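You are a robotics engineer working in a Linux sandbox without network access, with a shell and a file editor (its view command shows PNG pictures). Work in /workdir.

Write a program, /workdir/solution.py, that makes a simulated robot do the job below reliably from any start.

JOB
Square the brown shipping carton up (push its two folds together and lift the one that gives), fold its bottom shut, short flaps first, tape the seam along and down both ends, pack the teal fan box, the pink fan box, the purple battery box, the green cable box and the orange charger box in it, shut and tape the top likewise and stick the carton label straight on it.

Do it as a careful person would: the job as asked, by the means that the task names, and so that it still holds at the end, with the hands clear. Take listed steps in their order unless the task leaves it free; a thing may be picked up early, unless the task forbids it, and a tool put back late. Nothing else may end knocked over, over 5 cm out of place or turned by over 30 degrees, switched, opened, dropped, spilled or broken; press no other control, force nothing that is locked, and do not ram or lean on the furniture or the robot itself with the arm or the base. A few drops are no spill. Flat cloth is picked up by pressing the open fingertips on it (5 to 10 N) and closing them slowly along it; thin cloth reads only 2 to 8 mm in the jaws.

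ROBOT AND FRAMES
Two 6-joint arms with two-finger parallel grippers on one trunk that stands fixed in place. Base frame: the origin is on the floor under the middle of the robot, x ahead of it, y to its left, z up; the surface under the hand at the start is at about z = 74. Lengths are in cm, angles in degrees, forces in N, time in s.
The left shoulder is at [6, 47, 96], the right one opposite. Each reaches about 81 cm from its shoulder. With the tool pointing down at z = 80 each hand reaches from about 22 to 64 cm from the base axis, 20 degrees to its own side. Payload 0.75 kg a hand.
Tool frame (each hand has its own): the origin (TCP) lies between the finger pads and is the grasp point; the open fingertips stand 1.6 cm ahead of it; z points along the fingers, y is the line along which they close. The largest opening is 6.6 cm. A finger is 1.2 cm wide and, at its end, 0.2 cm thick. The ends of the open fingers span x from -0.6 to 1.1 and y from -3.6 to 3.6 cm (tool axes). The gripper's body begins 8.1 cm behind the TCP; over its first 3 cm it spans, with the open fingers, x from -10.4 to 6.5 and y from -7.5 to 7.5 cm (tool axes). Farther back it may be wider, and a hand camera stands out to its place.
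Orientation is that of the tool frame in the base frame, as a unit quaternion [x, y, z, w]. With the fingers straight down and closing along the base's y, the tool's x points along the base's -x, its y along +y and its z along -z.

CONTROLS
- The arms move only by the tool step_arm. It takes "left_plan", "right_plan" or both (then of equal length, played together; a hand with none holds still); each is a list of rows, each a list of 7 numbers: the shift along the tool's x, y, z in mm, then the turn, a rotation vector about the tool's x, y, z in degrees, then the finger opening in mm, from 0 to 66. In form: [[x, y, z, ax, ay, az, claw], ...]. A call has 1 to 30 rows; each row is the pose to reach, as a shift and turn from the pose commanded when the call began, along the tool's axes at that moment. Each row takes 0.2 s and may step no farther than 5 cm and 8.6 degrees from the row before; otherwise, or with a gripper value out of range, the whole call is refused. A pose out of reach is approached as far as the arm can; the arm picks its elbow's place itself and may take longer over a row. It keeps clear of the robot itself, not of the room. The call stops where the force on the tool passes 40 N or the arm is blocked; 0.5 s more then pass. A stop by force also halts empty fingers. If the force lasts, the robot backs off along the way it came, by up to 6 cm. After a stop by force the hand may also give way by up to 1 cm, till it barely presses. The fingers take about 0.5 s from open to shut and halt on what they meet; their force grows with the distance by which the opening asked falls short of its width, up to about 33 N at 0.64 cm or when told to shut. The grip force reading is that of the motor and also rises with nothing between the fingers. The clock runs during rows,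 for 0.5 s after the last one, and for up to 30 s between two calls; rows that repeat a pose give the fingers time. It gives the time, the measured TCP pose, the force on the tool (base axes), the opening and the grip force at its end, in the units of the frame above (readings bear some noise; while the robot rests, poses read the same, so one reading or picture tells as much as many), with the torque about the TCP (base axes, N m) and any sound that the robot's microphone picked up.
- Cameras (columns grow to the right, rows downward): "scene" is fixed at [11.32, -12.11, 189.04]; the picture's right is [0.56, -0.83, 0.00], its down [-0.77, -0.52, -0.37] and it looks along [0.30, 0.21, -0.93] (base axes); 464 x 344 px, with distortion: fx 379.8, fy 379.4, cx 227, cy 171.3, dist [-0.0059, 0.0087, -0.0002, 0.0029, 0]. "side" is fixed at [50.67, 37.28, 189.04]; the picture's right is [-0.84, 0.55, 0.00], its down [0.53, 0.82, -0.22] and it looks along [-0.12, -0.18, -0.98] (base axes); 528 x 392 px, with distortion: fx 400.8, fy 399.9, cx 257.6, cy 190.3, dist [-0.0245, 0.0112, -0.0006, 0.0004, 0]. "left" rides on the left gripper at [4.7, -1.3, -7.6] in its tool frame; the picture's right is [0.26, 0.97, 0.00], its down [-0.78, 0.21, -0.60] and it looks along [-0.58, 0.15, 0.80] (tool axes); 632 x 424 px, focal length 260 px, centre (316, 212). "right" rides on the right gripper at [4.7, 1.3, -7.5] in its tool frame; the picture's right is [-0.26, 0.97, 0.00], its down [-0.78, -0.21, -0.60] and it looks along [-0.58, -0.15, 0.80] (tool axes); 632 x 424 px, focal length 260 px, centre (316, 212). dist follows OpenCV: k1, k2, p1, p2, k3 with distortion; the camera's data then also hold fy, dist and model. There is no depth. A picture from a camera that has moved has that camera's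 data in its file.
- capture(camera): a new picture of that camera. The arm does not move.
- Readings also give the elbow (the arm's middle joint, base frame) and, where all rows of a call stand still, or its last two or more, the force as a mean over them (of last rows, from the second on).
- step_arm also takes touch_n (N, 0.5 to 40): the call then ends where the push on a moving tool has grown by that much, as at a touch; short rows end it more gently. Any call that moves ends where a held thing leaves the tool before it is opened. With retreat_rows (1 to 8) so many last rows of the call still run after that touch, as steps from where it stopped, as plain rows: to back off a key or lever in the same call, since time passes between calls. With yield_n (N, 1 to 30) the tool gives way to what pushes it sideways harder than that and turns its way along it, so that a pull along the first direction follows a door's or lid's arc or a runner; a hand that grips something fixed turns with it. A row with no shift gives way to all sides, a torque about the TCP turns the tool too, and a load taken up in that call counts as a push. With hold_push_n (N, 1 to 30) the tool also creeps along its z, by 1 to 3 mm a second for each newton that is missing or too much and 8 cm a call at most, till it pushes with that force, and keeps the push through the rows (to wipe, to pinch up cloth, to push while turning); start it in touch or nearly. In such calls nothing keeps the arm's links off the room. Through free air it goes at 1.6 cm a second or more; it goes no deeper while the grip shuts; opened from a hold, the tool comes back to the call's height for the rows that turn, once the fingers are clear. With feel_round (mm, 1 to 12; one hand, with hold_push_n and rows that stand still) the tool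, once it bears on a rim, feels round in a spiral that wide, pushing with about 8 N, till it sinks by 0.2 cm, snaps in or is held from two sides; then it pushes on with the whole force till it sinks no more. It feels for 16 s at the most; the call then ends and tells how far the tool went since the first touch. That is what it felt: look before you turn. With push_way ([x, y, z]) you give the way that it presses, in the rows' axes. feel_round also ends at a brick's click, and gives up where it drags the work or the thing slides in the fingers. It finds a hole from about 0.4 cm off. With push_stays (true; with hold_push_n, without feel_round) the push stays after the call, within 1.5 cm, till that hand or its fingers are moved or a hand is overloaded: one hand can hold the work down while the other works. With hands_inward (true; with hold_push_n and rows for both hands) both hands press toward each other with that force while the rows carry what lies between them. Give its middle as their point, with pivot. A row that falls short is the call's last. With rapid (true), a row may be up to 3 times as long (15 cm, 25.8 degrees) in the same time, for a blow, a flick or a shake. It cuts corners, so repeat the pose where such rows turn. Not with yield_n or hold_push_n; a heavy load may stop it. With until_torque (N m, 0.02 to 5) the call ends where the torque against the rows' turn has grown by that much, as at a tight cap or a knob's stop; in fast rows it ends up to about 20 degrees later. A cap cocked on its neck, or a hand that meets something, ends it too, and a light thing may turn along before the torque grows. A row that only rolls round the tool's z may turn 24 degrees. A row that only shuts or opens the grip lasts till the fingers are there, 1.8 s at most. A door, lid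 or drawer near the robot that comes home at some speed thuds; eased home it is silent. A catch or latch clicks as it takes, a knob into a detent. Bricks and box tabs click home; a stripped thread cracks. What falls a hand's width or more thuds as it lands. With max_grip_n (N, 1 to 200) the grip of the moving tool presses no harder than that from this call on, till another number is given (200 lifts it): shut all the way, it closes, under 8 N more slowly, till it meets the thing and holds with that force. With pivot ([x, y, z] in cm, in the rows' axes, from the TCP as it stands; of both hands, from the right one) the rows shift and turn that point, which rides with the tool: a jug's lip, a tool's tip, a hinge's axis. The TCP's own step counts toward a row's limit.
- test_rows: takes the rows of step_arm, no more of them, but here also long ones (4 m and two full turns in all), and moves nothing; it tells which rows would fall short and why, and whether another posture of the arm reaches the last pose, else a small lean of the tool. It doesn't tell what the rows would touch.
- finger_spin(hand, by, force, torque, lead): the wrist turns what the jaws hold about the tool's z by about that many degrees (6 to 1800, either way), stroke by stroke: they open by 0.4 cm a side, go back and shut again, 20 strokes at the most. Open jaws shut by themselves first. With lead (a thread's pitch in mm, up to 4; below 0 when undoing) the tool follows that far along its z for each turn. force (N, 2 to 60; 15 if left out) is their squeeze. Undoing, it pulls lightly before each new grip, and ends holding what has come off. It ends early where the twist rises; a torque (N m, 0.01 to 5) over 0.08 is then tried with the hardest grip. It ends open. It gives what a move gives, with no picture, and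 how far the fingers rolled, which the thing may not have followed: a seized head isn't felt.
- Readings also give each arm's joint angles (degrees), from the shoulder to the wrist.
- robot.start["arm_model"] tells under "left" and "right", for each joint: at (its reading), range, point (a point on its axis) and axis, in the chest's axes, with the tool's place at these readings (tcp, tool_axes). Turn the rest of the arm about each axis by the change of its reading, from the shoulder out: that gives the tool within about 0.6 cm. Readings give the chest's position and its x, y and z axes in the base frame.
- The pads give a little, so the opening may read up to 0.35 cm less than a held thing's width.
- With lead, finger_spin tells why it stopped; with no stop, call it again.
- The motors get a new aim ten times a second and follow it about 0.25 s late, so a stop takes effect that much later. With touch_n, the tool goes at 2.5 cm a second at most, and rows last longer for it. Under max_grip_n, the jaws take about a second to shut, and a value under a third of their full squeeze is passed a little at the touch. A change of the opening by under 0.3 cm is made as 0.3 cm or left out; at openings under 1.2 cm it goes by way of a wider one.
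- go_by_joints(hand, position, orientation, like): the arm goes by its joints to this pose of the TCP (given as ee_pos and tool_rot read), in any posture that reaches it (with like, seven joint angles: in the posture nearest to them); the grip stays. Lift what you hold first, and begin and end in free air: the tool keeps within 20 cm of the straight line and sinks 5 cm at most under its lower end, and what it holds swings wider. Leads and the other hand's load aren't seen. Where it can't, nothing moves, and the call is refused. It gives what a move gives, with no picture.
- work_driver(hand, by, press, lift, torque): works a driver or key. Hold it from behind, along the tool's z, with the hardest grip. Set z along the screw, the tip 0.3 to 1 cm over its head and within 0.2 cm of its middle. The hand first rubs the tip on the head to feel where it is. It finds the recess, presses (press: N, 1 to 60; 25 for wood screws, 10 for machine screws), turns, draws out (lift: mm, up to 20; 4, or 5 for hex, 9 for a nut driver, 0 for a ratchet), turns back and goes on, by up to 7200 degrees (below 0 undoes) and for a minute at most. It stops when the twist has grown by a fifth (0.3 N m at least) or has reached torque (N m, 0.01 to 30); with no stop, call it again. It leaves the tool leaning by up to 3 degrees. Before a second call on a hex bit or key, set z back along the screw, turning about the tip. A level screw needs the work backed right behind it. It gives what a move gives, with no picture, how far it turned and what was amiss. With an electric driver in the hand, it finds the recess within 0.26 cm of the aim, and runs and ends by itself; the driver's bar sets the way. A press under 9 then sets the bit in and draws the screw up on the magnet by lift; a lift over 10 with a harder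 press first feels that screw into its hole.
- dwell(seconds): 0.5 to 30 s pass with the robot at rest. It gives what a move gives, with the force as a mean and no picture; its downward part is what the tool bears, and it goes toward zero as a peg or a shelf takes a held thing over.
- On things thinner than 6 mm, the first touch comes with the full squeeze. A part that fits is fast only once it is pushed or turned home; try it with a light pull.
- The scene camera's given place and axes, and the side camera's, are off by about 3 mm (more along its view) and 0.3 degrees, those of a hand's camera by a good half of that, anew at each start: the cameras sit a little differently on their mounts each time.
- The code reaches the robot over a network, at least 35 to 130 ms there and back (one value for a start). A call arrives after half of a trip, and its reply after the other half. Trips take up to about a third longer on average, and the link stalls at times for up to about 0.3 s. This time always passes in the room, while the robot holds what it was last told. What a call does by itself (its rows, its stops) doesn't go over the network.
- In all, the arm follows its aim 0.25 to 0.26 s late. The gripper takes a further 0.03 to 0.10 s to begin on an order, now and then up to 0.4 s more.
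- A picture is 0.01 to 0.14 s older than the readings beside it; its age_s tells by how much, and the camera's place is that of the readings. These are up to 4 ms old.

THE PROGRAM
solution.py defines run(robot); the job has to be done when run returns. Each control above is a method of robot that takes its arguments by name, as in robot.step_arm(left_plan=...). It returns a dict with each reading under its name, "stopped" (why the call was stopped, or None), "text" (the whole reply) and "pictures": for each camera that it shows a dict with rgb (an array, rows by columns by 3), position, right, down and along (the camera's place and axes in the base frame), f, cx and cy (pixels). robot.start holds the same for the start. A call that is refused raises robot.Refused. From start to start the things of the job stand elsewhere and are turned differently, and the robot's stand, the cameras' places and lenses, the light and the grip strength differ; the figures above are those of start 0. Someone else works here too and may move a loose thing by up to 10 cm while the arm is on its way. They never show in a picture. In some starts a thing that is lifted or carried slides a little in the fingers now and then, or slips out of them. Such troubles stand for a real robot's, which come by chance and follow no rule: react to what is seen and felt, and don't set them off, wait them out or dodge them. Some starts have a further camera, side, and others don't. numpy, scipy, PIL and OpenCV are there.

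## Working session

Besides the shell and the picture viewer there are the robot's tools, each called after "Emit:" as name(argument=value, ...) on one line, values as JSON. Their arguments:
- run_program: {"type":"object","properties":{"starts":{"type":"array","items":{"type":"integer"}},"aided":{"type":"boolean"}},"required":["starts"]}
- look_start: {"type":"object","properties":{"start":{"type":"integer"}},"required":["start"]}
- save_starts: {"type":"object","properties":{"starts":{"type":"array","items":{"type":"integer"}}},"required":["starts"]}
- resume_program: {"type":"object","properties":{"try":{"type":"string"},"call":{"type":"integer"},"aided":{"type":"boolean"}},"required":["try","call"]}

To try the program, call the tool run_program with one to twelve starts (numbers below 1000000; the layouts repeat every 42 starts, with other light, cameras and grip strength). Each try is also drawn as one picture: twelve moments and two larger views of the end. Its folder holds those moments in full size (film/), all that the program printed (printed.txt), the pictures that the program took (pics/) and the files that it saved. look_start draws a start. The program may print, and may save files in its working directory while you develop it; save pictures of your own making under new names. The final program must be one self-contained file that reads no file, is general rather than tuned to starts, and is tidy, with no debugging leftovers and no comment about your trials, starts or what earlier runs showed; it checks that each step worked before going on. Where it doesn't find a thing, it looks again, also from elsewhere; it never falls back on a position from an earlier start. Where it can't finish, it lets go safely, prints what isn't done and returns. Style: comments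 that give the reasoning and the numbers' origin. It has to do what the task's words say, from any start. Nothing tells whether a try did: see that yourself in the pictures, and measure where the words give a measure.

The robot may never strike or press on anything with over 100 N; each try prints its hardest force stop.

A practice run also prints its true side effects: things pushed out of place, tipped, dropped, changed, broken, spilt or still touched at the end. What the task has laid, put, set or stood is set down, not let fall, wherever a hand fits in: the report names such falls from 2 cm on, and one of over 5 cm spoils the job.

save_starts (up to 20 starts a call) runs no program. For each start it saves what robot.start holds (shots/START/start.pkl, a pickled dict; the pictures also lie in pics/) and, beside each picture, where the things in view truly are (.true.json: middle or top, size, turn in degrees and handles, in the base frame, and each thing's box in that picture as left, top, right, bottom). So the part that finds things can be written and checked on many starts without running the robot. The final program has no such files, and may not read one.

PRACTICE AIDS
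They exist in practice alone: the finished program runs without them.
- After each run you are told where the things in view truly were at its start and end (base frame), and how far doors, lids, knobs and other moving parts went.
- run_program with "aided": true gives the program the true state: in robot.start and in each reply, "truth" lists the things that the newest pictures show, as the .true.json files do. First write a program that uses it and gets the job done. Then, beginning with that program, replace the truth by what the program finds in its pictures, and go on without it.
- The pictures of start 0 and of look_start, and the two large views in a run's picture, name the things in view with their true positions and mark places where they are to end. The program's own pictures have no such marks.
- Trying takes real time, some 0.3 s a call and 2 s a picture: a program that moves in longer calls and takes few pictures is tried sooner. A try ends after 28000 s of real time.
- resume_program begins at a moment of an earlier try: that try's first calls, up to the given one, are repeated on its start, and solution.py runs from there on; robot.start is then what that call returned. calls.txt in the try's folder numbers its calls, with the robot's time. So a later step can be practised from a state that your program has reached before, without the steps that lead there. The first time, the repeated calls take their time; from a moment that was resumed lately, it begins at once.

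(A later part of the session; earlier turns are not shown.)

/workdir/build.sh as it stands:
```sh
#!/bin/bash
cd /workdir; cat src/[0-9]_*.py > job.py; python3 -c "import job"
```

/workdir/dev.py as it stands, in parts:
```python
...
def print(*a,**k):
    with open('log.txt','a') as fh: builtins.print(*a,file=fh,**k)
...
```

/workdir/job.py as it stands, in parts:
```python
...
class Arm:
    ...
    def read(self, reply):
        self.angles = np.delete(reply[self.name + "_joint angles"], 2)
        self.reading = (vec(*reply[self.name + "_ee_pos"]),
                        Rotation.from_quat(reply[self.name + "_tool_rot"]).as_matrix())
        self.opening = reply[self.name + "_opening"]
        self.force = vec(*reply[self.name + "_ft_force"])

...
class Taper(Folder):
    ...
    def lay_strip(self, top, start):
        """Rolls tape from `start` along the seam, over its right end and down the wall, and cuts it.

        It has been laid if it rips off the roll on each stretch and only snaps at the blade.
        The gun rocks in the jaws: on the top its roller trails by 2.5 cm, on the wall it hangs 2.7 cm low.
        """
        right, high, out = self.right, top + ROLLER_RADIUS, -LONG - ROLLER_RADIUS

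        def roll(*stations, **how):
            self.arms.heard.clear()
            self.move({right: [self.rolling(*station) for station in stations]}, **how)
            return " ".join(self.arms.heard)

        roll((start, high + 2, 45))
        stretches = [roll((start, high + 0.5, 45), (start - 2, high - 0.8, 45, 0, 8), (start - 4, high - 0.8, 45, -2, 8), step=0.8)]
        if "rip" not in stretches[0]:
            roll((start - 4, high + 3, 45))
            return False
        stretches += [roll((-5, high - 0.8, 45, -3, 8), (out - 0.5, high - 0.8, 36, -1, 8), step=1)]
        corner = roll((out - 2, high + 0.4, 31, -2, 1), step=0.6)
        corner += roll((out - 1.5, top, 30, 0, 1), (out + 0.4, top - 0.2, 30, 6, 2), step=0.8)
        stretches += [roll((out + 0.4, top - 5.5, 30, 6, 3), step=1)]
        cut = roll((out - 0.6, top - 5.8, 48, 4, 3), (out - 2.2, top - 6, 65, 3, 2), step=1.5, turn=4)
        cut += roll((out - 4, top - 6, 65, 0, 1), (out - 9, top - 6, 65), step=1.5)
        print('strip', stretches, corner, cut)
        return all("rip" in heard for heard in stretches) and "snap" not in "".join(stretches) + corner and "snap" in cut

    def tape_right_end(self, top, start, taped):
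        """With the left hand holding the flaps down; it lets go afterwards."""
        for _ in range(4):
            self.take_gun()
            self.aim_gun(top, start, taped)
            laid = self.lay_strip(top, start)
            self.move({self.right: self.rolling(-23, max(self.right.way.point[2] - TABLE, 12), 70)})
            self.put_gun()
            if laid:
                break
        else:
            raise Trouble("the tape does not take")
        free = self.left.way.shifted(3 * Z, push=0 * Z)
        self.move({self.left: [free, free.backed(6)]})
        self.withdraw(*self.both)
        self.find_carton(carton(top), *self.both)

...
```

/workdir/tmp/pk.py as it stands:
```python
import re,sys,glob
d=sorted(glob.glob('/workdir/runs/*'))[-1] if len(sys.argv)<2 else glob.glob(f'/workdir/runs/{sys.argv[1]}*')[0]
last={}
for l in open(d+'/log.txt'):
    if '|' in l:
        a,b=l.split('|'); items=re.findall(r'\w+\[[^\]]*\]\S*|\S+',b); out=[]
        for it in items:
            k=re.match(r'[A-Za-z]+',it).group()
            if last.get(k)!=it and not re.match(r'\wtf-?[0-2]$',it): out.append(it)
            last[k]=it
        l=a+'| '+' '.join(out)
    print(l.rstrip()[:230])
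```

```bash
cd /workdir; ls runs | head -120 | tr '\n' ' '; ls runs/081*/pics | head -30; python3 - <<'E'
import json,glob
d=json.load(open('shots/13/pics/000_scene.true.json'))
for k,v in d.items():
    if isinstance(v,list):
        for t in v: print(json.dumps(t)[:330])
    else: print(k,v)
E
```

```text
004_start0 006_start0 007_start0 008_start0 009_start0 010_start0 011_start0 012_start14 013_start13 014_start13 015_start13 016_start13 017_start13 018_start13 019_start13 020_start13 021_start13 022_start13 023_start13 024_start13 025_start13 026_start13 027_start13 028_start13 029_start13 030_start13 031_start13 032_start13 033_start13 034_start13 035_start13 036_start13 037_start13 038_start13 039_start13 040_start13 041_start13 042_start13 043_start13 044_start13 045_start13 046_start13 047_start13 048_start13 049_start13 050_start13 051_start13 052_start13 053_start13 054_start13 055_start13 056_start13 057_start13 058_start13 059_start13 060_start13 061_start0 061_start13 061_start5 062_start0 062_start13 063_start0 064_start0 065_start0 066_start0 067_start13 068_start13 069_start13 070_start13 071_start13 072_start13 073_start13 074_start13 075_start13 076_start13 077_start13 078_start13 079_start13 080_start13 081_start13 082_start13 083_start13 084_start13 085_start13 086_start13 087_start13 088_start13 089_start13 090_start13 091_start13 092_start13 093_start13 094_start13 095_start13 096_start13 097_start13 098_start13 099_start13 100_start13 101_start13 102_start13 103_start13 104_start13 105_start13 106_start13 107_start13 108_start13 109_start13 105_right.json
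105_right.png
112_scene.json
112_scene.png
113_side.json
113_side.png
115_scene.json
115_scene.png
116_side.json
116_side.png
118_scene.json
118_scene.png
119_side.json
119_side.png
121_scene.json
121_scene.png
122_side.json
122_side.png
124_scene.json
124_scene.png
125_side.json
125_side.png
127_scene.json
127_scene.png
128_side.json
128_side.png
130_scene.json
130_scene.png
131_side.json
131_side.png
time_s 0.0
{"name": "brown shipping carton", "centre": [31.7, 21.4, 74.2], "size": [25.0, 10.1, 0.4], "yaw": -85.0, "tilt": 0, "foot_top_z": [74.0, 74.3]}
{"name": "teal fan box", "centre": [54.3, 35.9, 77.3], "size": [18.4, 5.9, 6.6], "yaw": 176.0, "tilt": 0, "foot_top_z": [74.0, 80.6], "box": [267, 128, 327, 161]}
{"name": "brown shipping carton inside", "top": [27.3, 21.0, 83.3], "size": [23.8, 16.8], "yaw": -85.0}
{"name": "pink fan box", "centre": [52.5, 50.7, 77.3], "size": [18.4, 5.9, 6.6], "yaw": -108.0, "tilt": 0, "foot_top_z": [74.0, 80.6], "box": [280, 113, 320, 134]}
{"name": "purple battery box", "centre": [24.6, 47.3, 75.2], "size": [7.2, 4.0, 2.4], "yaw": 79.0, "tilt": 0, "foot_top_z": [74.0, 76.4], "box": [217, 121, 235, 134]}
{"name": "green cable box", "centre": [35.6, 38.8, 75.2], "size": [7.2, 4.0, 2.4], "yaw": -166.0, "tilt": 0, "foot_top_z": [74.0, 76.4], "box": [235, 133, 256, 145]}
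{"name": "orange charger box", "centre": [32.9, 48.0, 75.7], "size": [7.0, 4.2, 3.4], "yaw": -128.0, "tilt": 0, "foot_top_z": [74.0, 77.4], "box": [237, 121, 258, 134]}
{"name": "carton label", "centre": [59.6, -34.6, 81.5], "size": [7.6, 11.4, 0.0], "yaw": -96.0, "tilt": 0, "foot_top_z": [81.4, 81.6], "box": [194, 253, 275, 303]}
{"name": "brown shipping carton back wall", "centre": [33.1, 3.4, 75.2], "moves": "turns", "axis": [-1.0, -0.08, 0.0], "pivot": [34.1, -9.0, 75.0], "now": 178.0, "shut_open": [90.0, 0.0], "box": [160, 161, 227, 207]}
{"name": "brown shipping carton back bottom flap", "centre": [23.5, 2.7, 75.2], "handles": [[20.1, -1.7, 75.2]], "moves": "turns", "axis": [0.08, -1.0, 0.0], "pivot": [28.1, 3.0, 75.2], "now": 0.0, "shut_open": [90.0, 0.0], "box": [129, 157, 195, 199]}
{"name": "brown shipping carton right wall", "centre": [33.4, -0.1, 74.5], "moves": "turns", "axis": [-1.0, -0.08, 0.0], "pivot": [32.7, 8.9, 74.3], "now": 2.0, "shut_open": [90.0, 0.0], "box": [161, 201, 196, 207]}
{"name": "brown shipping carton right bottom flap", "centre": [24.2, -0.8, 74.5], "handles": [[20.3, 1.8, 74.4]], "moves": "turns", "axis": [-0.08, 1.0, -0.03], "pivot": [28.8, -0.4, 74.5], "now": -0.0, "shut_open": [90.0, 0.0], "box": [131, 195, 160, 201]}
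{"name": "brown shipping carton back top flap", "centre": [42.7, 4.2, 75.2], "handles": [[46.5, 4.5, 75.2]], "moves": "turns", "axis": [-0.08, 1.0, 0.0], "pivot": [38.2, 3.8, 75.2], "now": 0.0, "shut_open": [90.0, 0.0], "box": [197, 166, 254, 212]}
{"name": "brown shipping carton right top flap", "centre": [42.6, 0.7, 74.5], "handles": [[46.3, 1.0, 74.5]], "moves": "turns", "axis": [0.08, -1.0, 0.03], "pivot": [38.1, 0.3, 74.5], "now": -0.0, "shut_open": [90.0, 0.0], "box": [196, 183, 248, 213]}
{"name": "brown shipping carton front bottom flap", "centre": [22.1, 20.6, 74.2], "handles": [[18.1, 24.4, 74.2]], "moves": "turns", "axis": [-0.08, 1.0, 0.0], "pivot": [26.7, 21.0, 74.2], "now": 0.0, "shut_open": [90.0, 0.0]}
{"name": "brown shipping carton left wall", "centre": [31.4, 24.9, 74.9], "moves": "turns", "axis": [-1.0, -0.08, 0.0], "pivot": [32.1, 15.9, 75.0], "now": 2.0, "shut_open": [90.0, 0.0], "box": [197, 142, 240, 165]}
```

```bash
cd /workdir; ls runs/061_start13/pics | tr '\n' ' '; python3 - <<'E'
from PIL import Image
import glob
fs=sorted(glob.glob('runs/061_start13/pics/*_right.png')+glob.glob('runs/061_start13/pics/*_left.png'))[:12]
W=Image.new('RGB',(4*474,3*318))
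for i,f in enumerate(fs): W.paste(Image.open(f).resize((474,318)),(i%4*474,i//4*318))
W.save('tmp/m1.png'); print(fs)
E
```

```text
000_left.json 000_left.png 000_right.json 000_right.png 000_scene.json 000_scene.png 000_side.json 000_side.png 004_left.json 004_left.png 006_left.json 006_left.png 009_left.json 009_left.png 011_left.json 011_left.png 014_left.json 014_left.png 017_left.json 017_left.png 019_left.json 019_left.png 022_left.json 022_left.png 024_left.json 024_left.png 027_left.json 027_left.png 029_left.json 029_left.png 032_left.json 032_left.png 035_left.json 035_left.png 037_left.json 037_left.png 040_left.json 040_left.png 042_left.json 042_left.png 045_left.json 045_left.png 047_left.json 047_left.png 050_left.json 050_left.png 052_left.json 052_left.png 055_left.json 055_left.png 057_left.json 057_left.png 060_left.json 060_left.png 062_left.json 062_left.png 065_left.json 065_left.png 069_left.json 069_left.png 073_right.json 073_right.png 075_right.json 075_right.png 077_right.json 077_right.png 080_right.json 080_right.png 082_right.json 082_right.png 085_right.json 085_right.png 087_right.json 087_right.png 090_right.json 090_right.png 092_right.json 092_right.png 094_right.json 094_right.png 096_right.json 096_right.png 099_right.json 099_right.png 101_right.json 101_right.png 103_right.json 103_right.png 106_right.json 106_right.png 108_right.json 108_right.png 110_right.json 110_right.png 113_right.json 113_right.png 115_right.json 115_right.png 119_right.json 119_right.png 122_right.json 122_right.png 125_right.json 125_right.png 127_right.json 127_right.png 129_right.json 129_right.png 132_right.json 132_right.png 134_right.json 134_right.png 137_scene.json 137_scene.png 138_side.json 138_side.png ['runs/061_start13/pics/000_left.png', 'runs/061_start13/pics/000_right.png',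 'runs/061_start13/pics/004_left.png', 'runs/061_start13/pics/006_left.png', 'runs/061_start13/pics/009_left.png', 'runs/061_start13/pics/011_left.png', 'runs/061_start13/pics/014_left.png', 'runs/061_start13/pics/017_left.png', 'runs/061_start13/pics/019_left.png', 'runs/061_start13/pics/022_left.png', 'runs/061_start13/pics/024_left.png', 'runs/061_start13/pics/027_left.png']
```

View /workdir/tmp/m1.png

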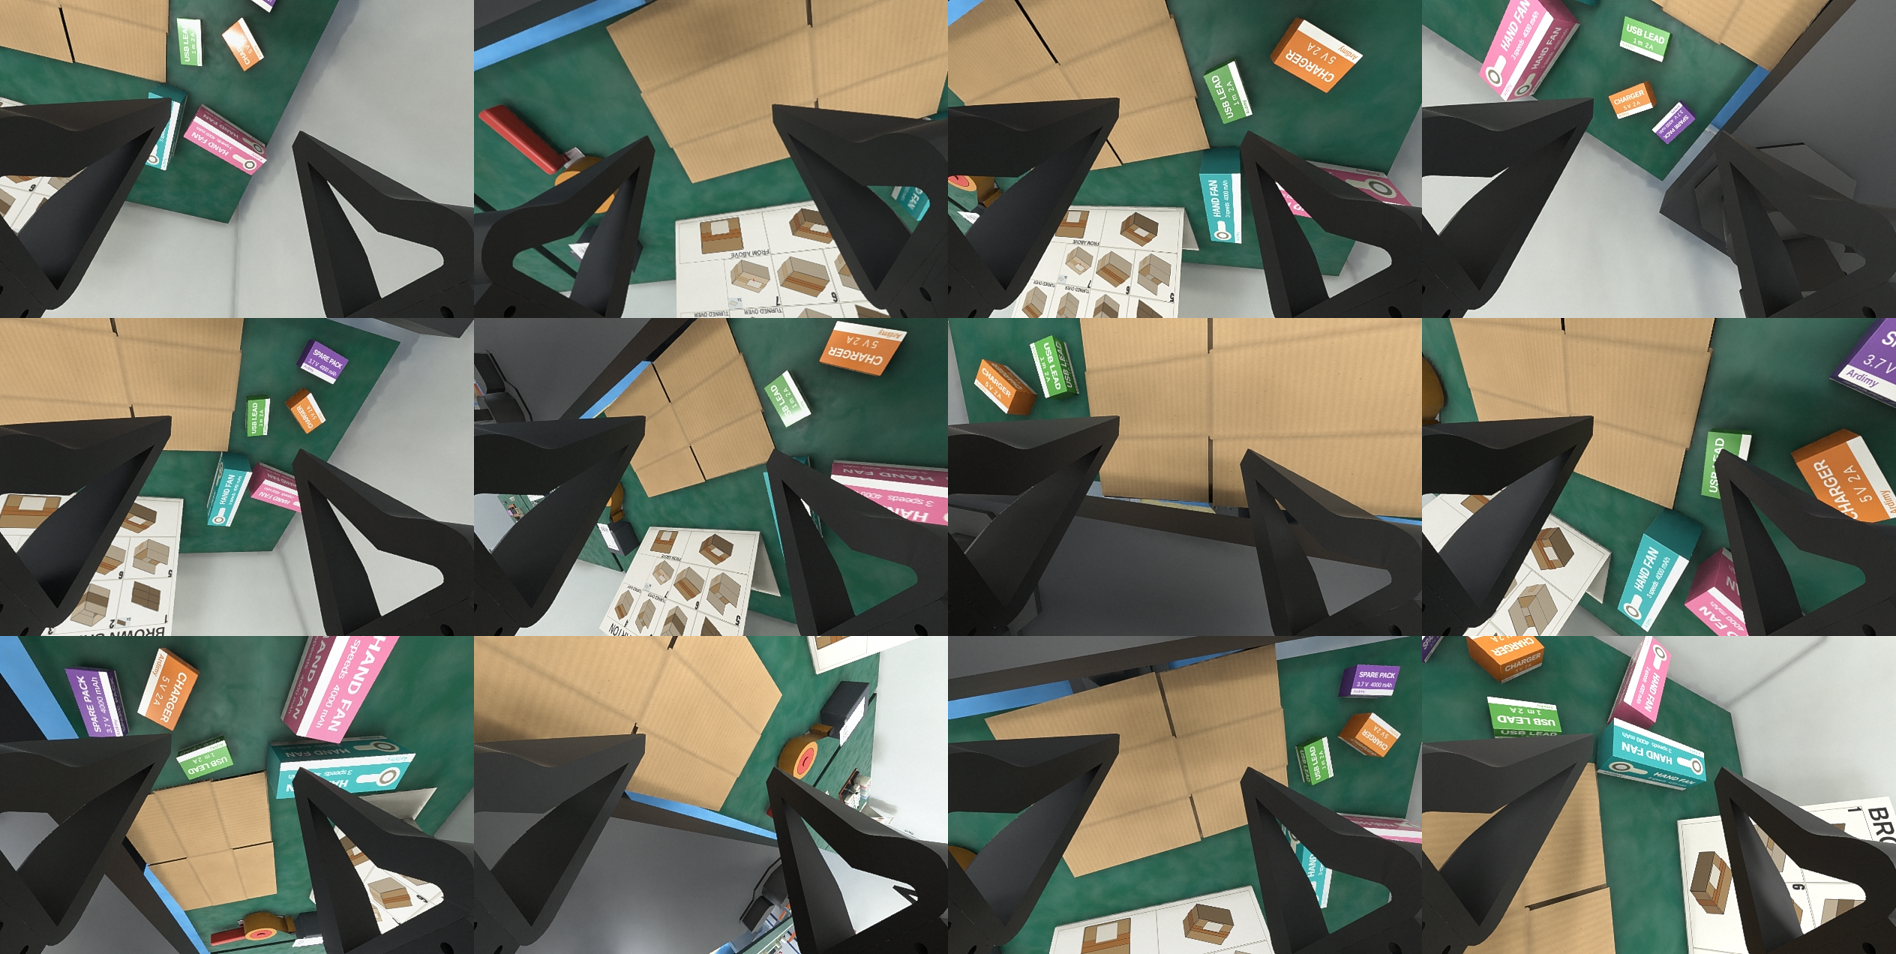

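```bash
cd /workdir; ls runs/075_start13/pics | head -40 | tr '\n' ' '; python3 - <<'E'
from PIL import Image
import glob
fs=sorted(glob.glob('runs/075_start13/pics/*_right.png')+glob.glob('runs/075_start13/pics/*_left.png'))[2:12]
W=Image.new('RGB',(5*380,2*255))
for i,f in enumerate(fs): W.paste(Image.open(f).resize((380,255)),(i%5*380,i//5*255))
W.save('tmp/m1.png'); print(fs)
E
```

```text
032_scene.json 032_scene.png 033_side.json 033_side.png 034_left.json 034_left.png 035_right.json 035_right.png 061_scene.json 061_scene.png 062_side.json 062_side.png 063_left.json 063_left.png 064_right.json 064_right.png 083_scene.json 083_scene.png 084_side.json 084_side.png 085_left.json 085_left.png 086_right.json 086_right.png 089_scene.json 089_scene.png 091_scene.json 091_scene.png 093_scene.json 093_scene.png 095_scene.json 095_scene.png 097_scene.json 097_scene.png 099_scene.json 099_scene.png 101_scene.json 101_scene.png 103_scene.json 103_scene.png ['runs/075_start13/pics/063_left.png', 'runs/075_start13/pics/064_right.png', 'runs/075_start13/pics/085_left.png', 'runs/075_start13/pics/086_right.png', 'runs/075_start13/pics/107_left.png', 'runs/075_start13/pics/108_right.png']
```

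View /workdir/tmp/m1.png

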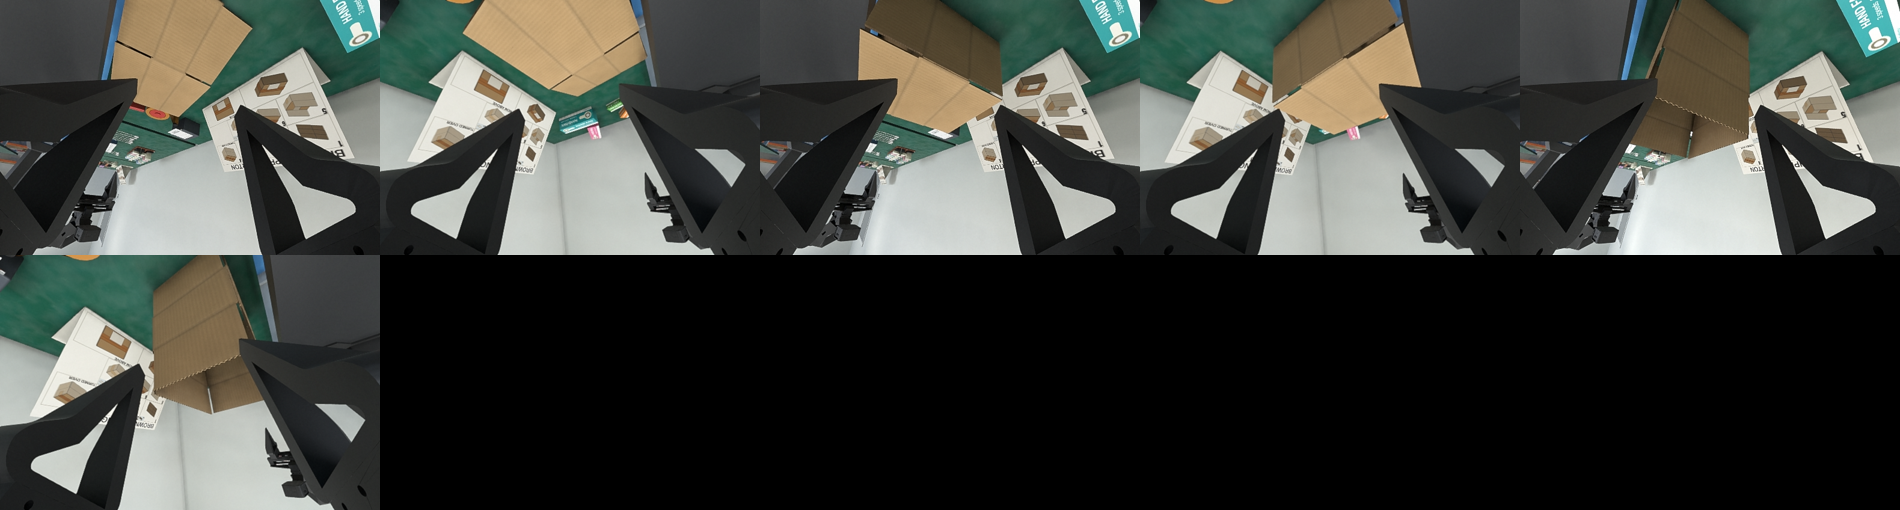

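```bash
cd /workdir; for r in 063 064 065 066 067; do echo $r $(ls runs/${r}*/pics | grep png | head -16| tr '\n' ' '); done; python3 - <<'E'
from PIL import Image
import glob
fs=sorted(glob.glob('runs/064_start0/pics/*_right.png')+glob.glob('runs/064_start0/pics/*_left.png'))[2:12]
W=Image.new('RGB',(5*300,2*200))
for i,f in enumerate(fs): W.paste(Image.open(f).resize((300,200)),(i%5*300,i//5*200))
W.save('tmp/m1.png'); print(fs)
E
```

```text
063 000_left.png 000_right.png 000_scene.png 000_side.png 005_left.png 006_right.png 008_left.png 009_right.png 011_left.png 012_right.png 015_left.png 016_right.png 018_left.png 019_right.png 022_scene.png 023_side.png
064 029_right.png 036_scene.png 037_side.png 038_left.png 039_right.png
065 030_right.png 036_scene.png 037_side.png 038_left.png 039_right.png 050_side.png 057_side.png 064_side.png 071_side.png 078_side.png 085_side.png 092_side.png 099_side.png 106_side.png 113_side.png 120_side.png
066 030_right.png 036_scene.png 037_side.png 038_left.png 039_right.png
067 000_left.png 000_right.png 000_scene.png 000_side.png 005_left.png 006_right.png 008_left.png 009_right.png 011_left.png 012_right.png 015_left.png 016_right.png 018_left.png 019_right.png 022_scene.png 023_side.png
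['runs/064_start0/pics/039_right.png']
```

View /workdir/tmp/m1.png

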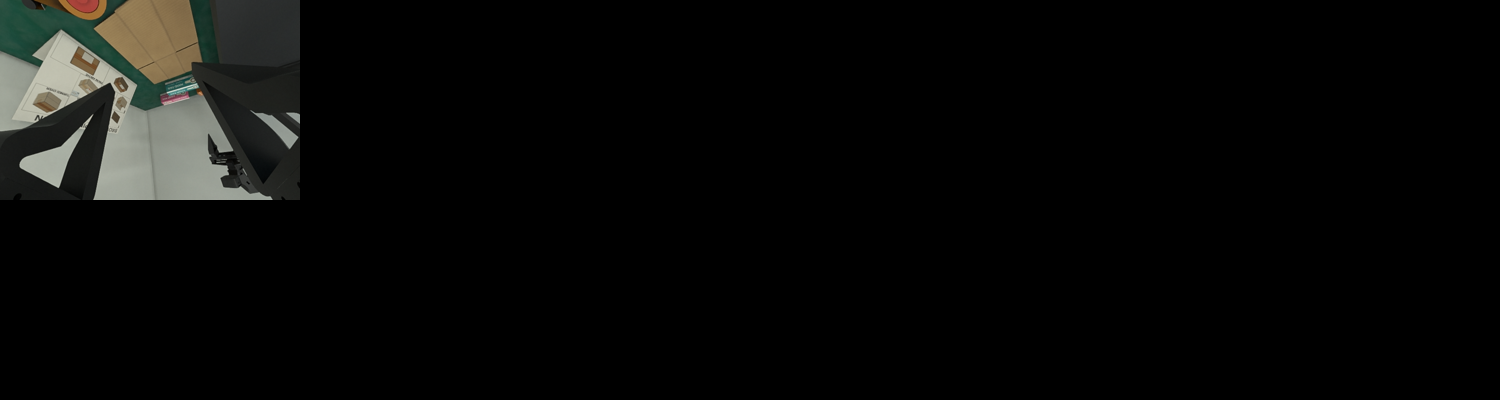

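```bash
cd /workdir; python3 - <<'E'
from PIL import Image
import glob
fs=[f'runs/067_start13/pics/{n}.png' for n in ('005_left','006_right','008_left','009_right')]
W=Image.new('RGB',(2*948,2*636))
for i,f in enumerate(fs): W.paste(Image.open(f).rotate(180).resize((948,636),Image.BICUBIC),(i%2*948,i//2*636))
W.save('tmp/m1.png'); print(fs)
E
```

```text
['runs/067_start13/pics/005_left.png', 'runs/067_start13/pics/006_right.png', 'runs/067_start13/pics/008_left.png', 'runs/067_start13/pics/009_right.png']
```

View /workdir/tmp/m1.png

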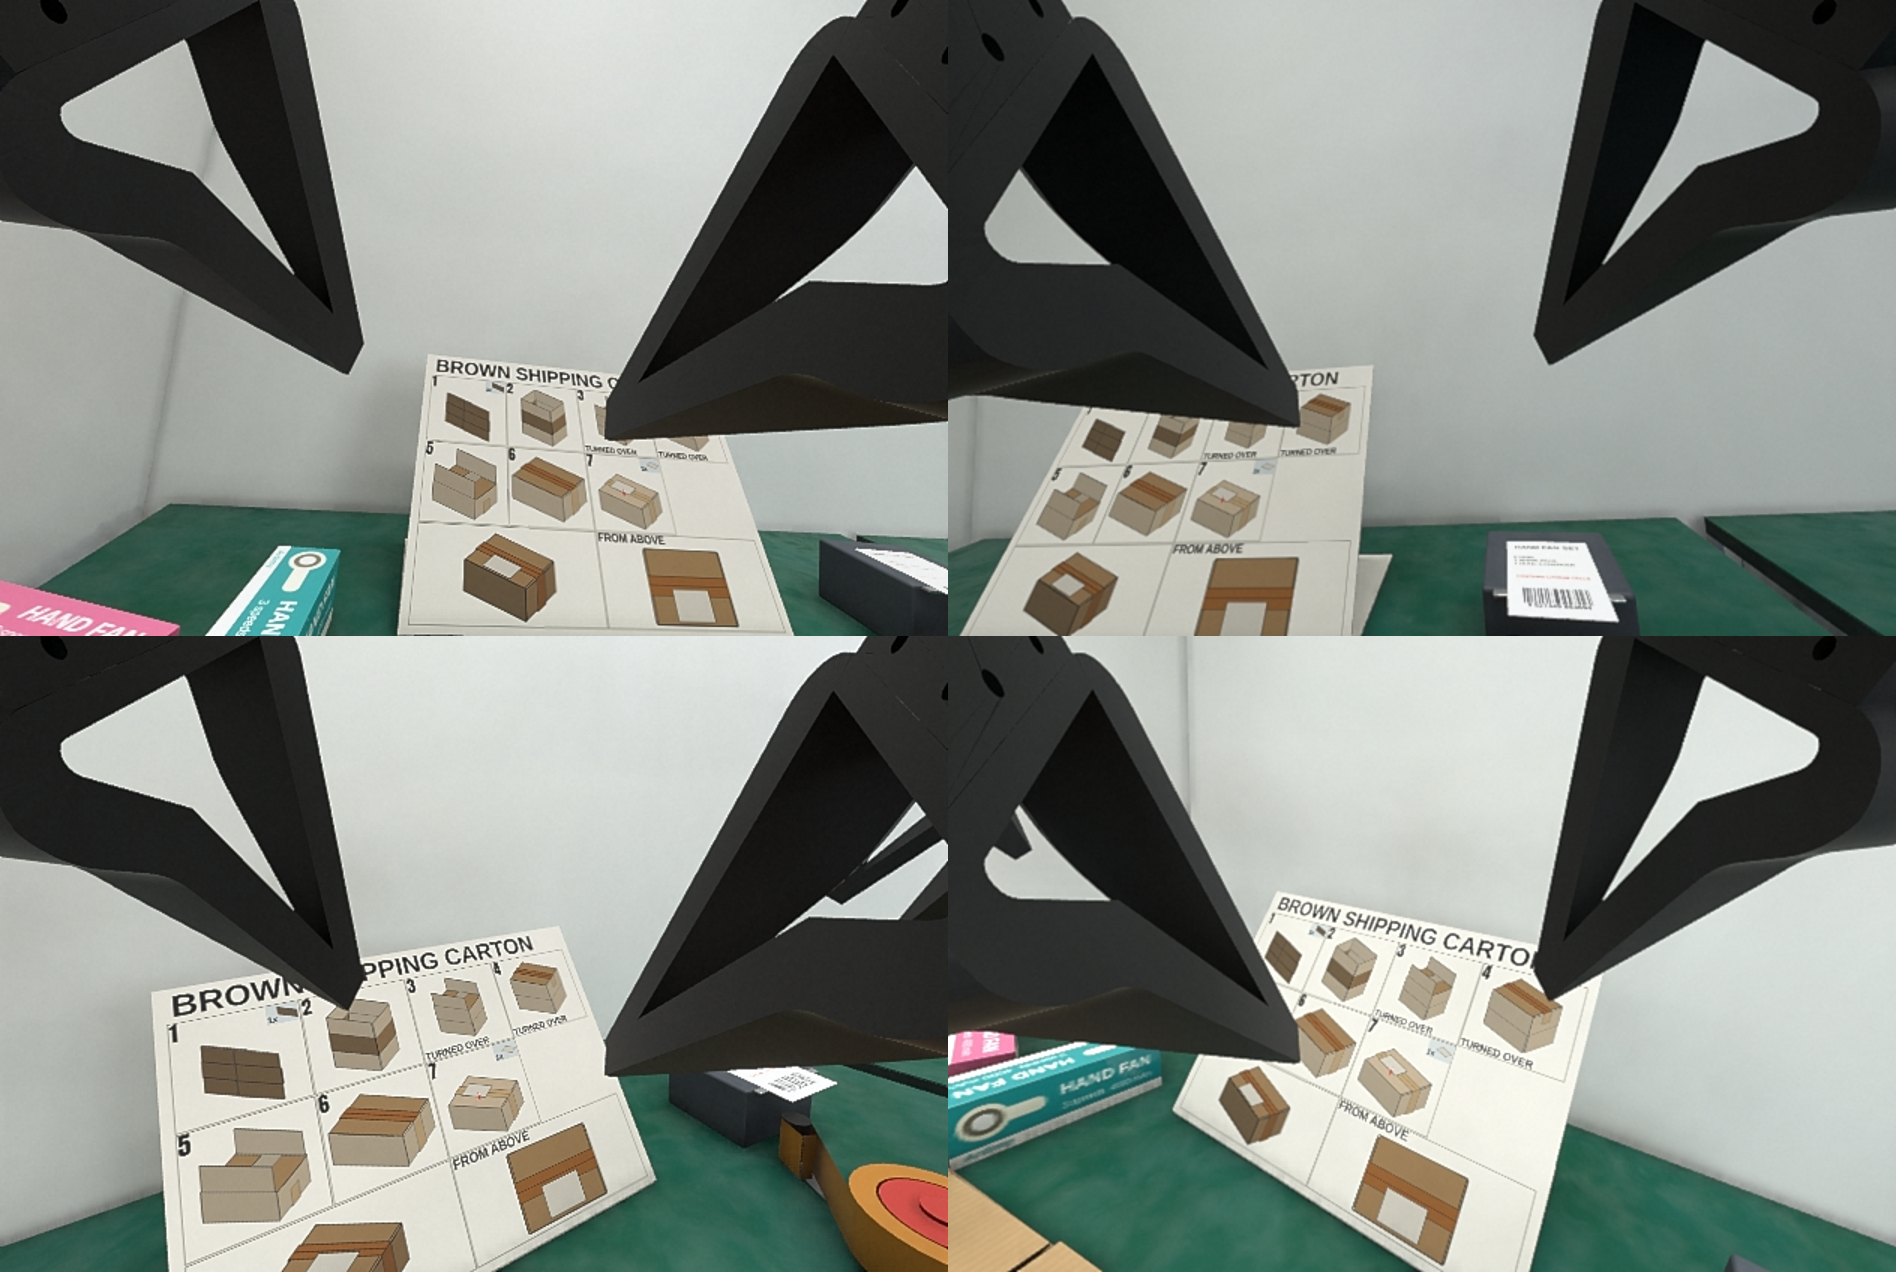

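```bash
cd /workdir; python3 tmp/pk.py 109 | grep -v "^approach\|^grip" | cut -c1-230 | sed -n '/== 14/,$p' | head -40
```

```text
== 14 folding the top shut: call 389 t=589 cpu=0 carton 38.1 4.2 -1 |
#401 aim_gun:1307 R p[38.3 -15.7 91.7] e[-0.1 -0.3 -0.3] F[-4 -0 -6] o2.2 | C[28.2 4.0 79.2]93/90 gun[38.4 -19.8 104.6]97/92 roller[37.8 -15.0 90.5]52
#403 aim_gun:1309 R p[36.8 7.8 88.5] e[-0.6 0.1 0.0] F[-4 -4 -5] o2.2 | gun[36.7 2.5 100.4]98/92 roller[35.9 8.1 86.5]48
aim [-0.8  0.5  0.1  0.5]
#408 aim_gun:1309 R p[37.1 7.7 88.1] e[-0.2 0.1 -0.4] F[6 5 -3] o2.2 | gun[37.6 2.4 100.0]95/92 roller[37.1 8.1 86.2]48
aim [0.2 0.5 0.1 0.5]
#412 roll:1336 R p[37.4 7.6 87.7] e[0.1 0.0 0.2] F[2 2 -2] o2.2 | gun[37.5 2.4 99.6]94/90 roller[37.1 8.0 85.8]48
   ! 413 {'heard': 'rip'}
#414 roll:1336 R p[36.9 3.3 85.0] e[0.2 -0.3 0.3] F[2 4 5] o2.3 | gun[37.2 -1.2 98.4]93/89 roller[36.8 6.6 85.7]39
   ! 415 {'heard': 'rip, rip, rip'}
#416 roll:1336 R p[37.4 -10.4 84.5] e[0.1 -0.5 -0.2] F[1 1 5] o2.3 | gun[37.9 -16.6 97.0]93/89 roller[37.4 -7.0 85.5]30
#418 roll:1336 R p[38.6 -12.1 85.6] e[0.5 -0.8 -0.3] F[-1 -0 -2] o2.3 | gun[39.0 -19.9 95.4]93/90 roller[38.6 -11.9 82.7]38
   ! 419 {'heard': 'rip'}
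#420 roll:1336 R p[38.0 -9.4 84.2] e[0.1 -0.4 0.0] F[0 -10 -0] o2.3 | gun[38.5 -17.6 93.6]94/91 roller[37.9 -9.5 81.0]38
   ! 421 {'heard': 'rip, snap, rip'}
#422 roll:1336 R p[38.1 -9.4 79.0] e[0.3 -0.4 0.1] F[1 -8 1] o2.3 | gun[38.5 -17.6 88.4]94/90 roller[37.9 -9.6 75.8]38
#424 roll:1336 R p[38.6 -11.7 79.1] e[0.6 -0.1 0.7] F[-4 -9 2] o2.3 | gun[38.7 -13.3 91.7]94/90 roller[38.7 -13.5 76.7]71
   ! 425 {'heard': 'snap'}
#426 roll:1336 R p[38.6 -18.4 78.4] e[0.1 -0.0 0.0] F[5 3 -4] o2.3 | gun[38.9 -19.8 91.0]96/91 roller[38.9 -20.2 76.0]72
strip ['rip', 'rip, rip, rip', 'rip, snap, rip'] rip snap
#441 aim_gun:1307 R p[38.5 -15.5 91.8] e[0.2 -0.2 -0.2] F[-4 -1 -6] o2.2 | gun[38.6 -19.7 104.8]98/92 roller[37.9 -14.7 90.7]51
#443 aim_gun:1309 R p[37.1 8.0 88.8] e[-0.2 0.3 0.3] F[-4 -4 -5] o2.2 | gun[36.9 2.5 101.4]98/92 roller[36.0 8.8 87.8]45
aim [-0.8  0.5  0.1  0.4]
#448 aim_gun:1309 R p[37.0 7.6 88.0] e[-0.3 -0.0 -0.5] F[6 5 -3] o2.2 | gun[37.5 2.2 100.6]95/91 roller[37.0 8.4 87.0]46
aim [0.  0.5 0.1 0.4]
#453 roll:1336 R p[37.0 7.6 87.5] e[-0.3 -0.0 -0.0] F[2 1 -2] o2.2 | gun[37.3 2.1 100.0]94/90 roller[36.9 8.2 86.3]46
   ! 454 {'heard': 'rip, rip'}
#455 roll:1336 R p[37.1 3.0 84.8] e[0.4 -0.6 0.1] F[3 4 4] o2.3 | gun[37.4 -1.8 98.4]92/89 roller[37.1 6.0 85.6]39
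   ! 456 {'heard': 'rip, rip'}
#457 roll:1336 R p[37.5 -10.4 84.5] e[0.1 -0.6 -0.2] F[0 -0 4] o2.3 | gun[38.0 -17.1 97.1]92/89 roller[37.7 -7.5 85.6]31
#459 roll:1336 R p[38.3 -12.2 85.6] e[0.3 -0.9 -0.3] F[-5 -0 -4] o2.2 | gun[38.9 -20.3 96.0]93/89 roller[38.5 -11.9 83.6]36
   ! 460 {'heard': 'rip'}
#461 roll:1336 R p[38.1 -9.1 84.7] e[0.2 -0.1 0.5] F[-0 -7 -0] o2.3 | gun[38.5 -17.8 94.4]93/90 roller[38.1 -9.5 82.0]37
   ! 462 {'heard': 'rip, snap, rip'}
#463 roll:1336 R p[38.1 -9.1 79.2] e[0.3 -0.1 0.3] F[1 -8 1] o2.3 | gun[38.5 -17.8 89.0]93/89 roller[38.1 -9.5 76.6]37
#465 roll:1336 R p[38.0 -10.9 79.2] e[-0.0 0.6 0.8] F[-3 -4 -3] o2.3 | gun[38.2 -12.9 92.3]95/91 roller[38.2 -12.8 77.3]70
   ! 466 {'heard': 'snap'}
#467 roll:1336 R p[38.8 -18.4 78.6] e[0.3 -0.1 0.2] F[5 3 -4] o2.3 | gun[39.1 -20.0 91.7]94/90 roller[39.1 -20.2 76.7]71
strip ['rip, rip', 'rip, rip', 'rip, snap, rip'] rip snap
#482 aim_gun:1307 R p[38.5 -15.6 92.0] e[0.1 -0.2 -0.0] F[-4 -1 -5] o2.2 | gun[38.6 -19.8 105.1]96/91 roller[38.1 -14.8 91.0]51
```

View /workdir/runs/109_start13/peek0.png

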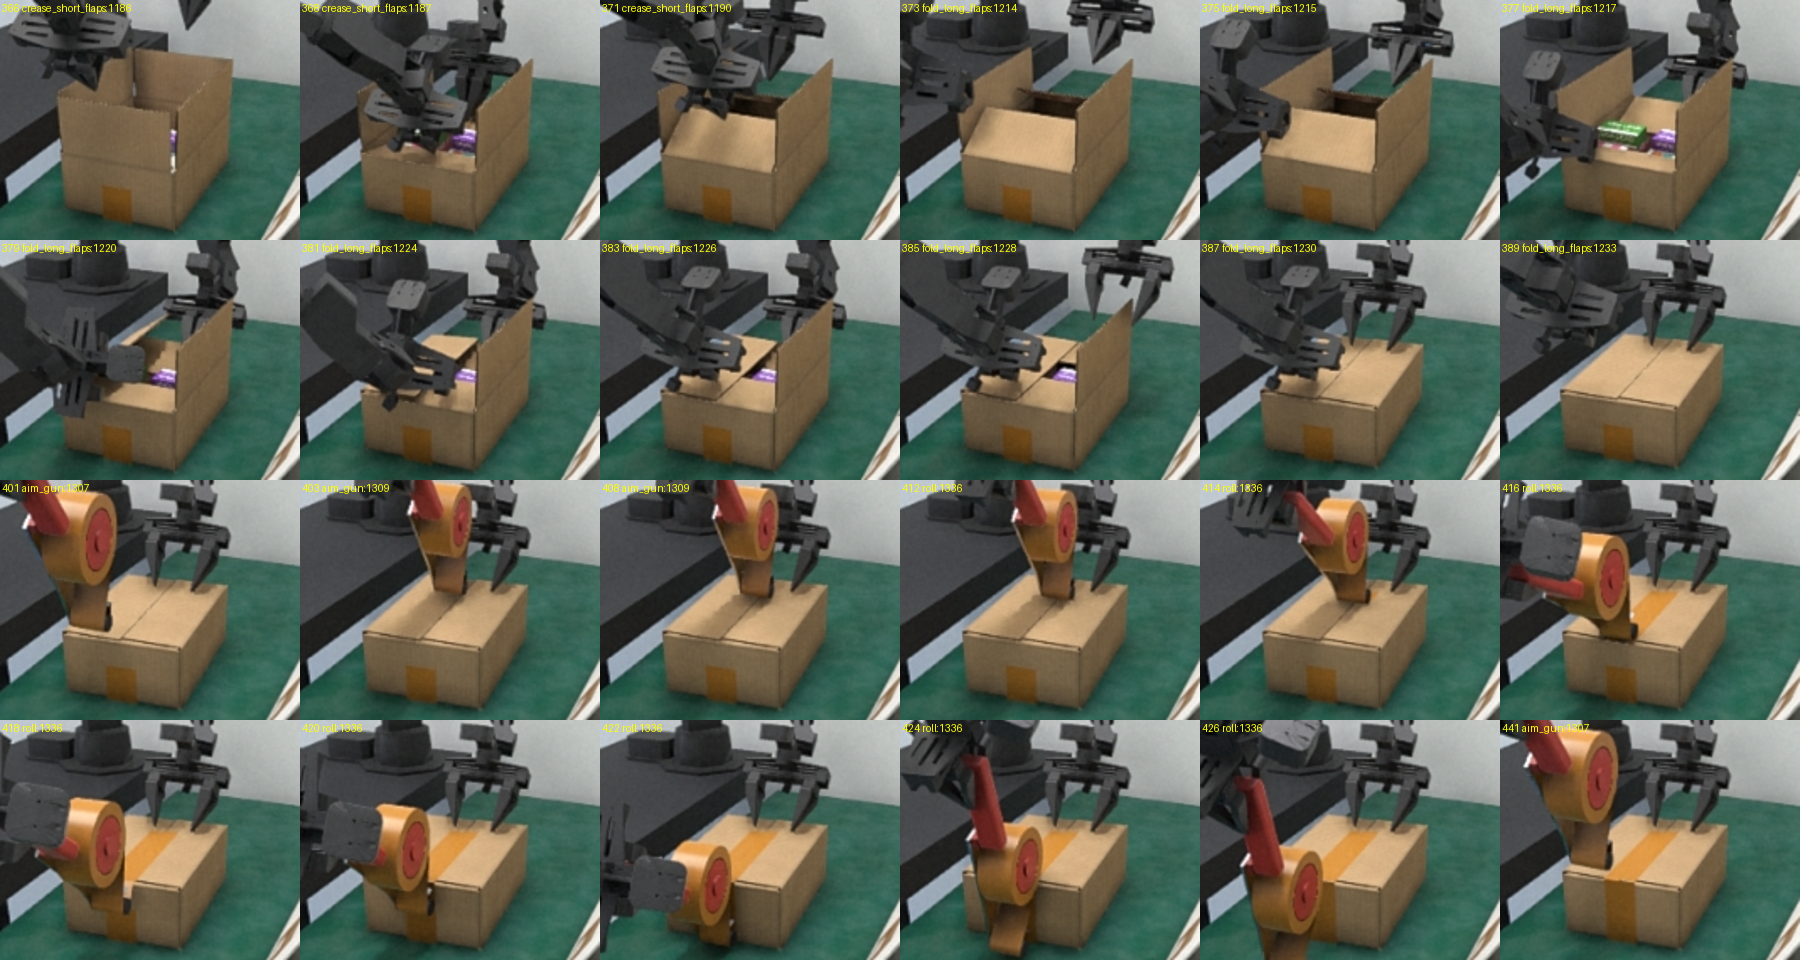

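```bash
cd /workdir; python3 - <<'E'
import re
p='src/7_tape.py'; s=open(p).read()
a=s.index("        corner = roll((out - 2, high + 0.4"); b=s.index("    def tape_right_end")
s=s[:a]+'''        corner = roll((out - 2, high + 0.4, 31, -2, 1), step=0.6)
        corner += roll((out - 1.5, top, 30, 0, 1), (out + 0.4, top - 0.2, 30, 6, 2), (out + 0.4, top - 1.3, 30, 6, 3), step=0.8)
        low = max(top - 5.5, 7)  # where the nose still clears the table
        wall = roll((out + 0.4, low, 30, 6, 3), step=1)
        cut = roll((out - 0.6, low - 0.3, 48, 4, 3), (out - 2.2, low - 0.5, 65, 3, 2), step=1.5, turn=4)
        cut += roll((out - 4, low - 0.5, 65, 0, 1), (out - 9, low - 0.5, 65), step=1.5)
        print('strip', stretches, '|', corner, '|', wall, '|', cut)
        return (all("rip" in heard for heard in (*stretches, corner + wall))
                and "snap" not in "".join(stretches) + corner and "snap" in wall + cut)

'''+s[b:]
open(p,'w').write(s)
E
./build.sh; cat tmp/lay.py; python3 - <<'E'
import pickle,sys
sys.path.insert(0,'/workdir')
from job import *
np.set_printoptions(precision=0,suppress=True,linewidth=200)
L=pickle.load(open('tmp/layouts.pkl','rb'))
print(len(L), L[0])
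E
```

```text
import sys,pickle; sys.path.insert(0,'/workdir')
from job import *
L=pickle.load(open('tmp/layouts.pkl','rb'))
for s,d in L.items():
    if s>=42: continue
    print(s,'e%.0f l%.0f'%(d['edge'],d['leaf']),*[(f"{k[:2]}({d[k].x:.0f},{d[k].y:.0f},{d[k].yaw:.0f})" if d[k] else k[:2]+'?') for k in ('flat','teal','pink','purple','green','orange','label','gun')])
62 {'flat': Place(x=np.float64(40.279094756497564), y=np.float64(8.703394677762656), yaw=np.float64(-2.8015664864071823)), 'gun': Place(x=np.float64(39.063826347649), y=np.float64(-21.9996734852687), yaw=np.float64(2.5835293093069254)), 'label': Place(x=np.float64(45.56847615796041), y=np.float64(-39.561110482809895), yaw=np.float64(21.892792043040515)), 'teal': Place(x=np.float64(38.87213834845795), y=np.float64(38.25901946681818), yaw=np.float64(-6.873702990747319)), 'pink': Place(x=np.float64(47.876580911411075), y=np.float64(48.76033081417021), yaw=np.float64(-5.7368621128681525)), 'purple': Place(x=np.float64(23.381219233072745), y=np.float64(54.971360785632925), yaw=np.float64(78.7971862995374)), 'green': Place(x=np.float64(45.346309997267554), y=np.float64(59.44892368631735), yaw=np.float64(5.792068183456536)), 'orange': Place(x=np.float64(31.105093443341605), y=np.float64(58.83149312318295), yaw=np.float64(-81.66999811841183)), 'edge': np.float64(17.0), 'leaf': np.float64(60.0)}
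```

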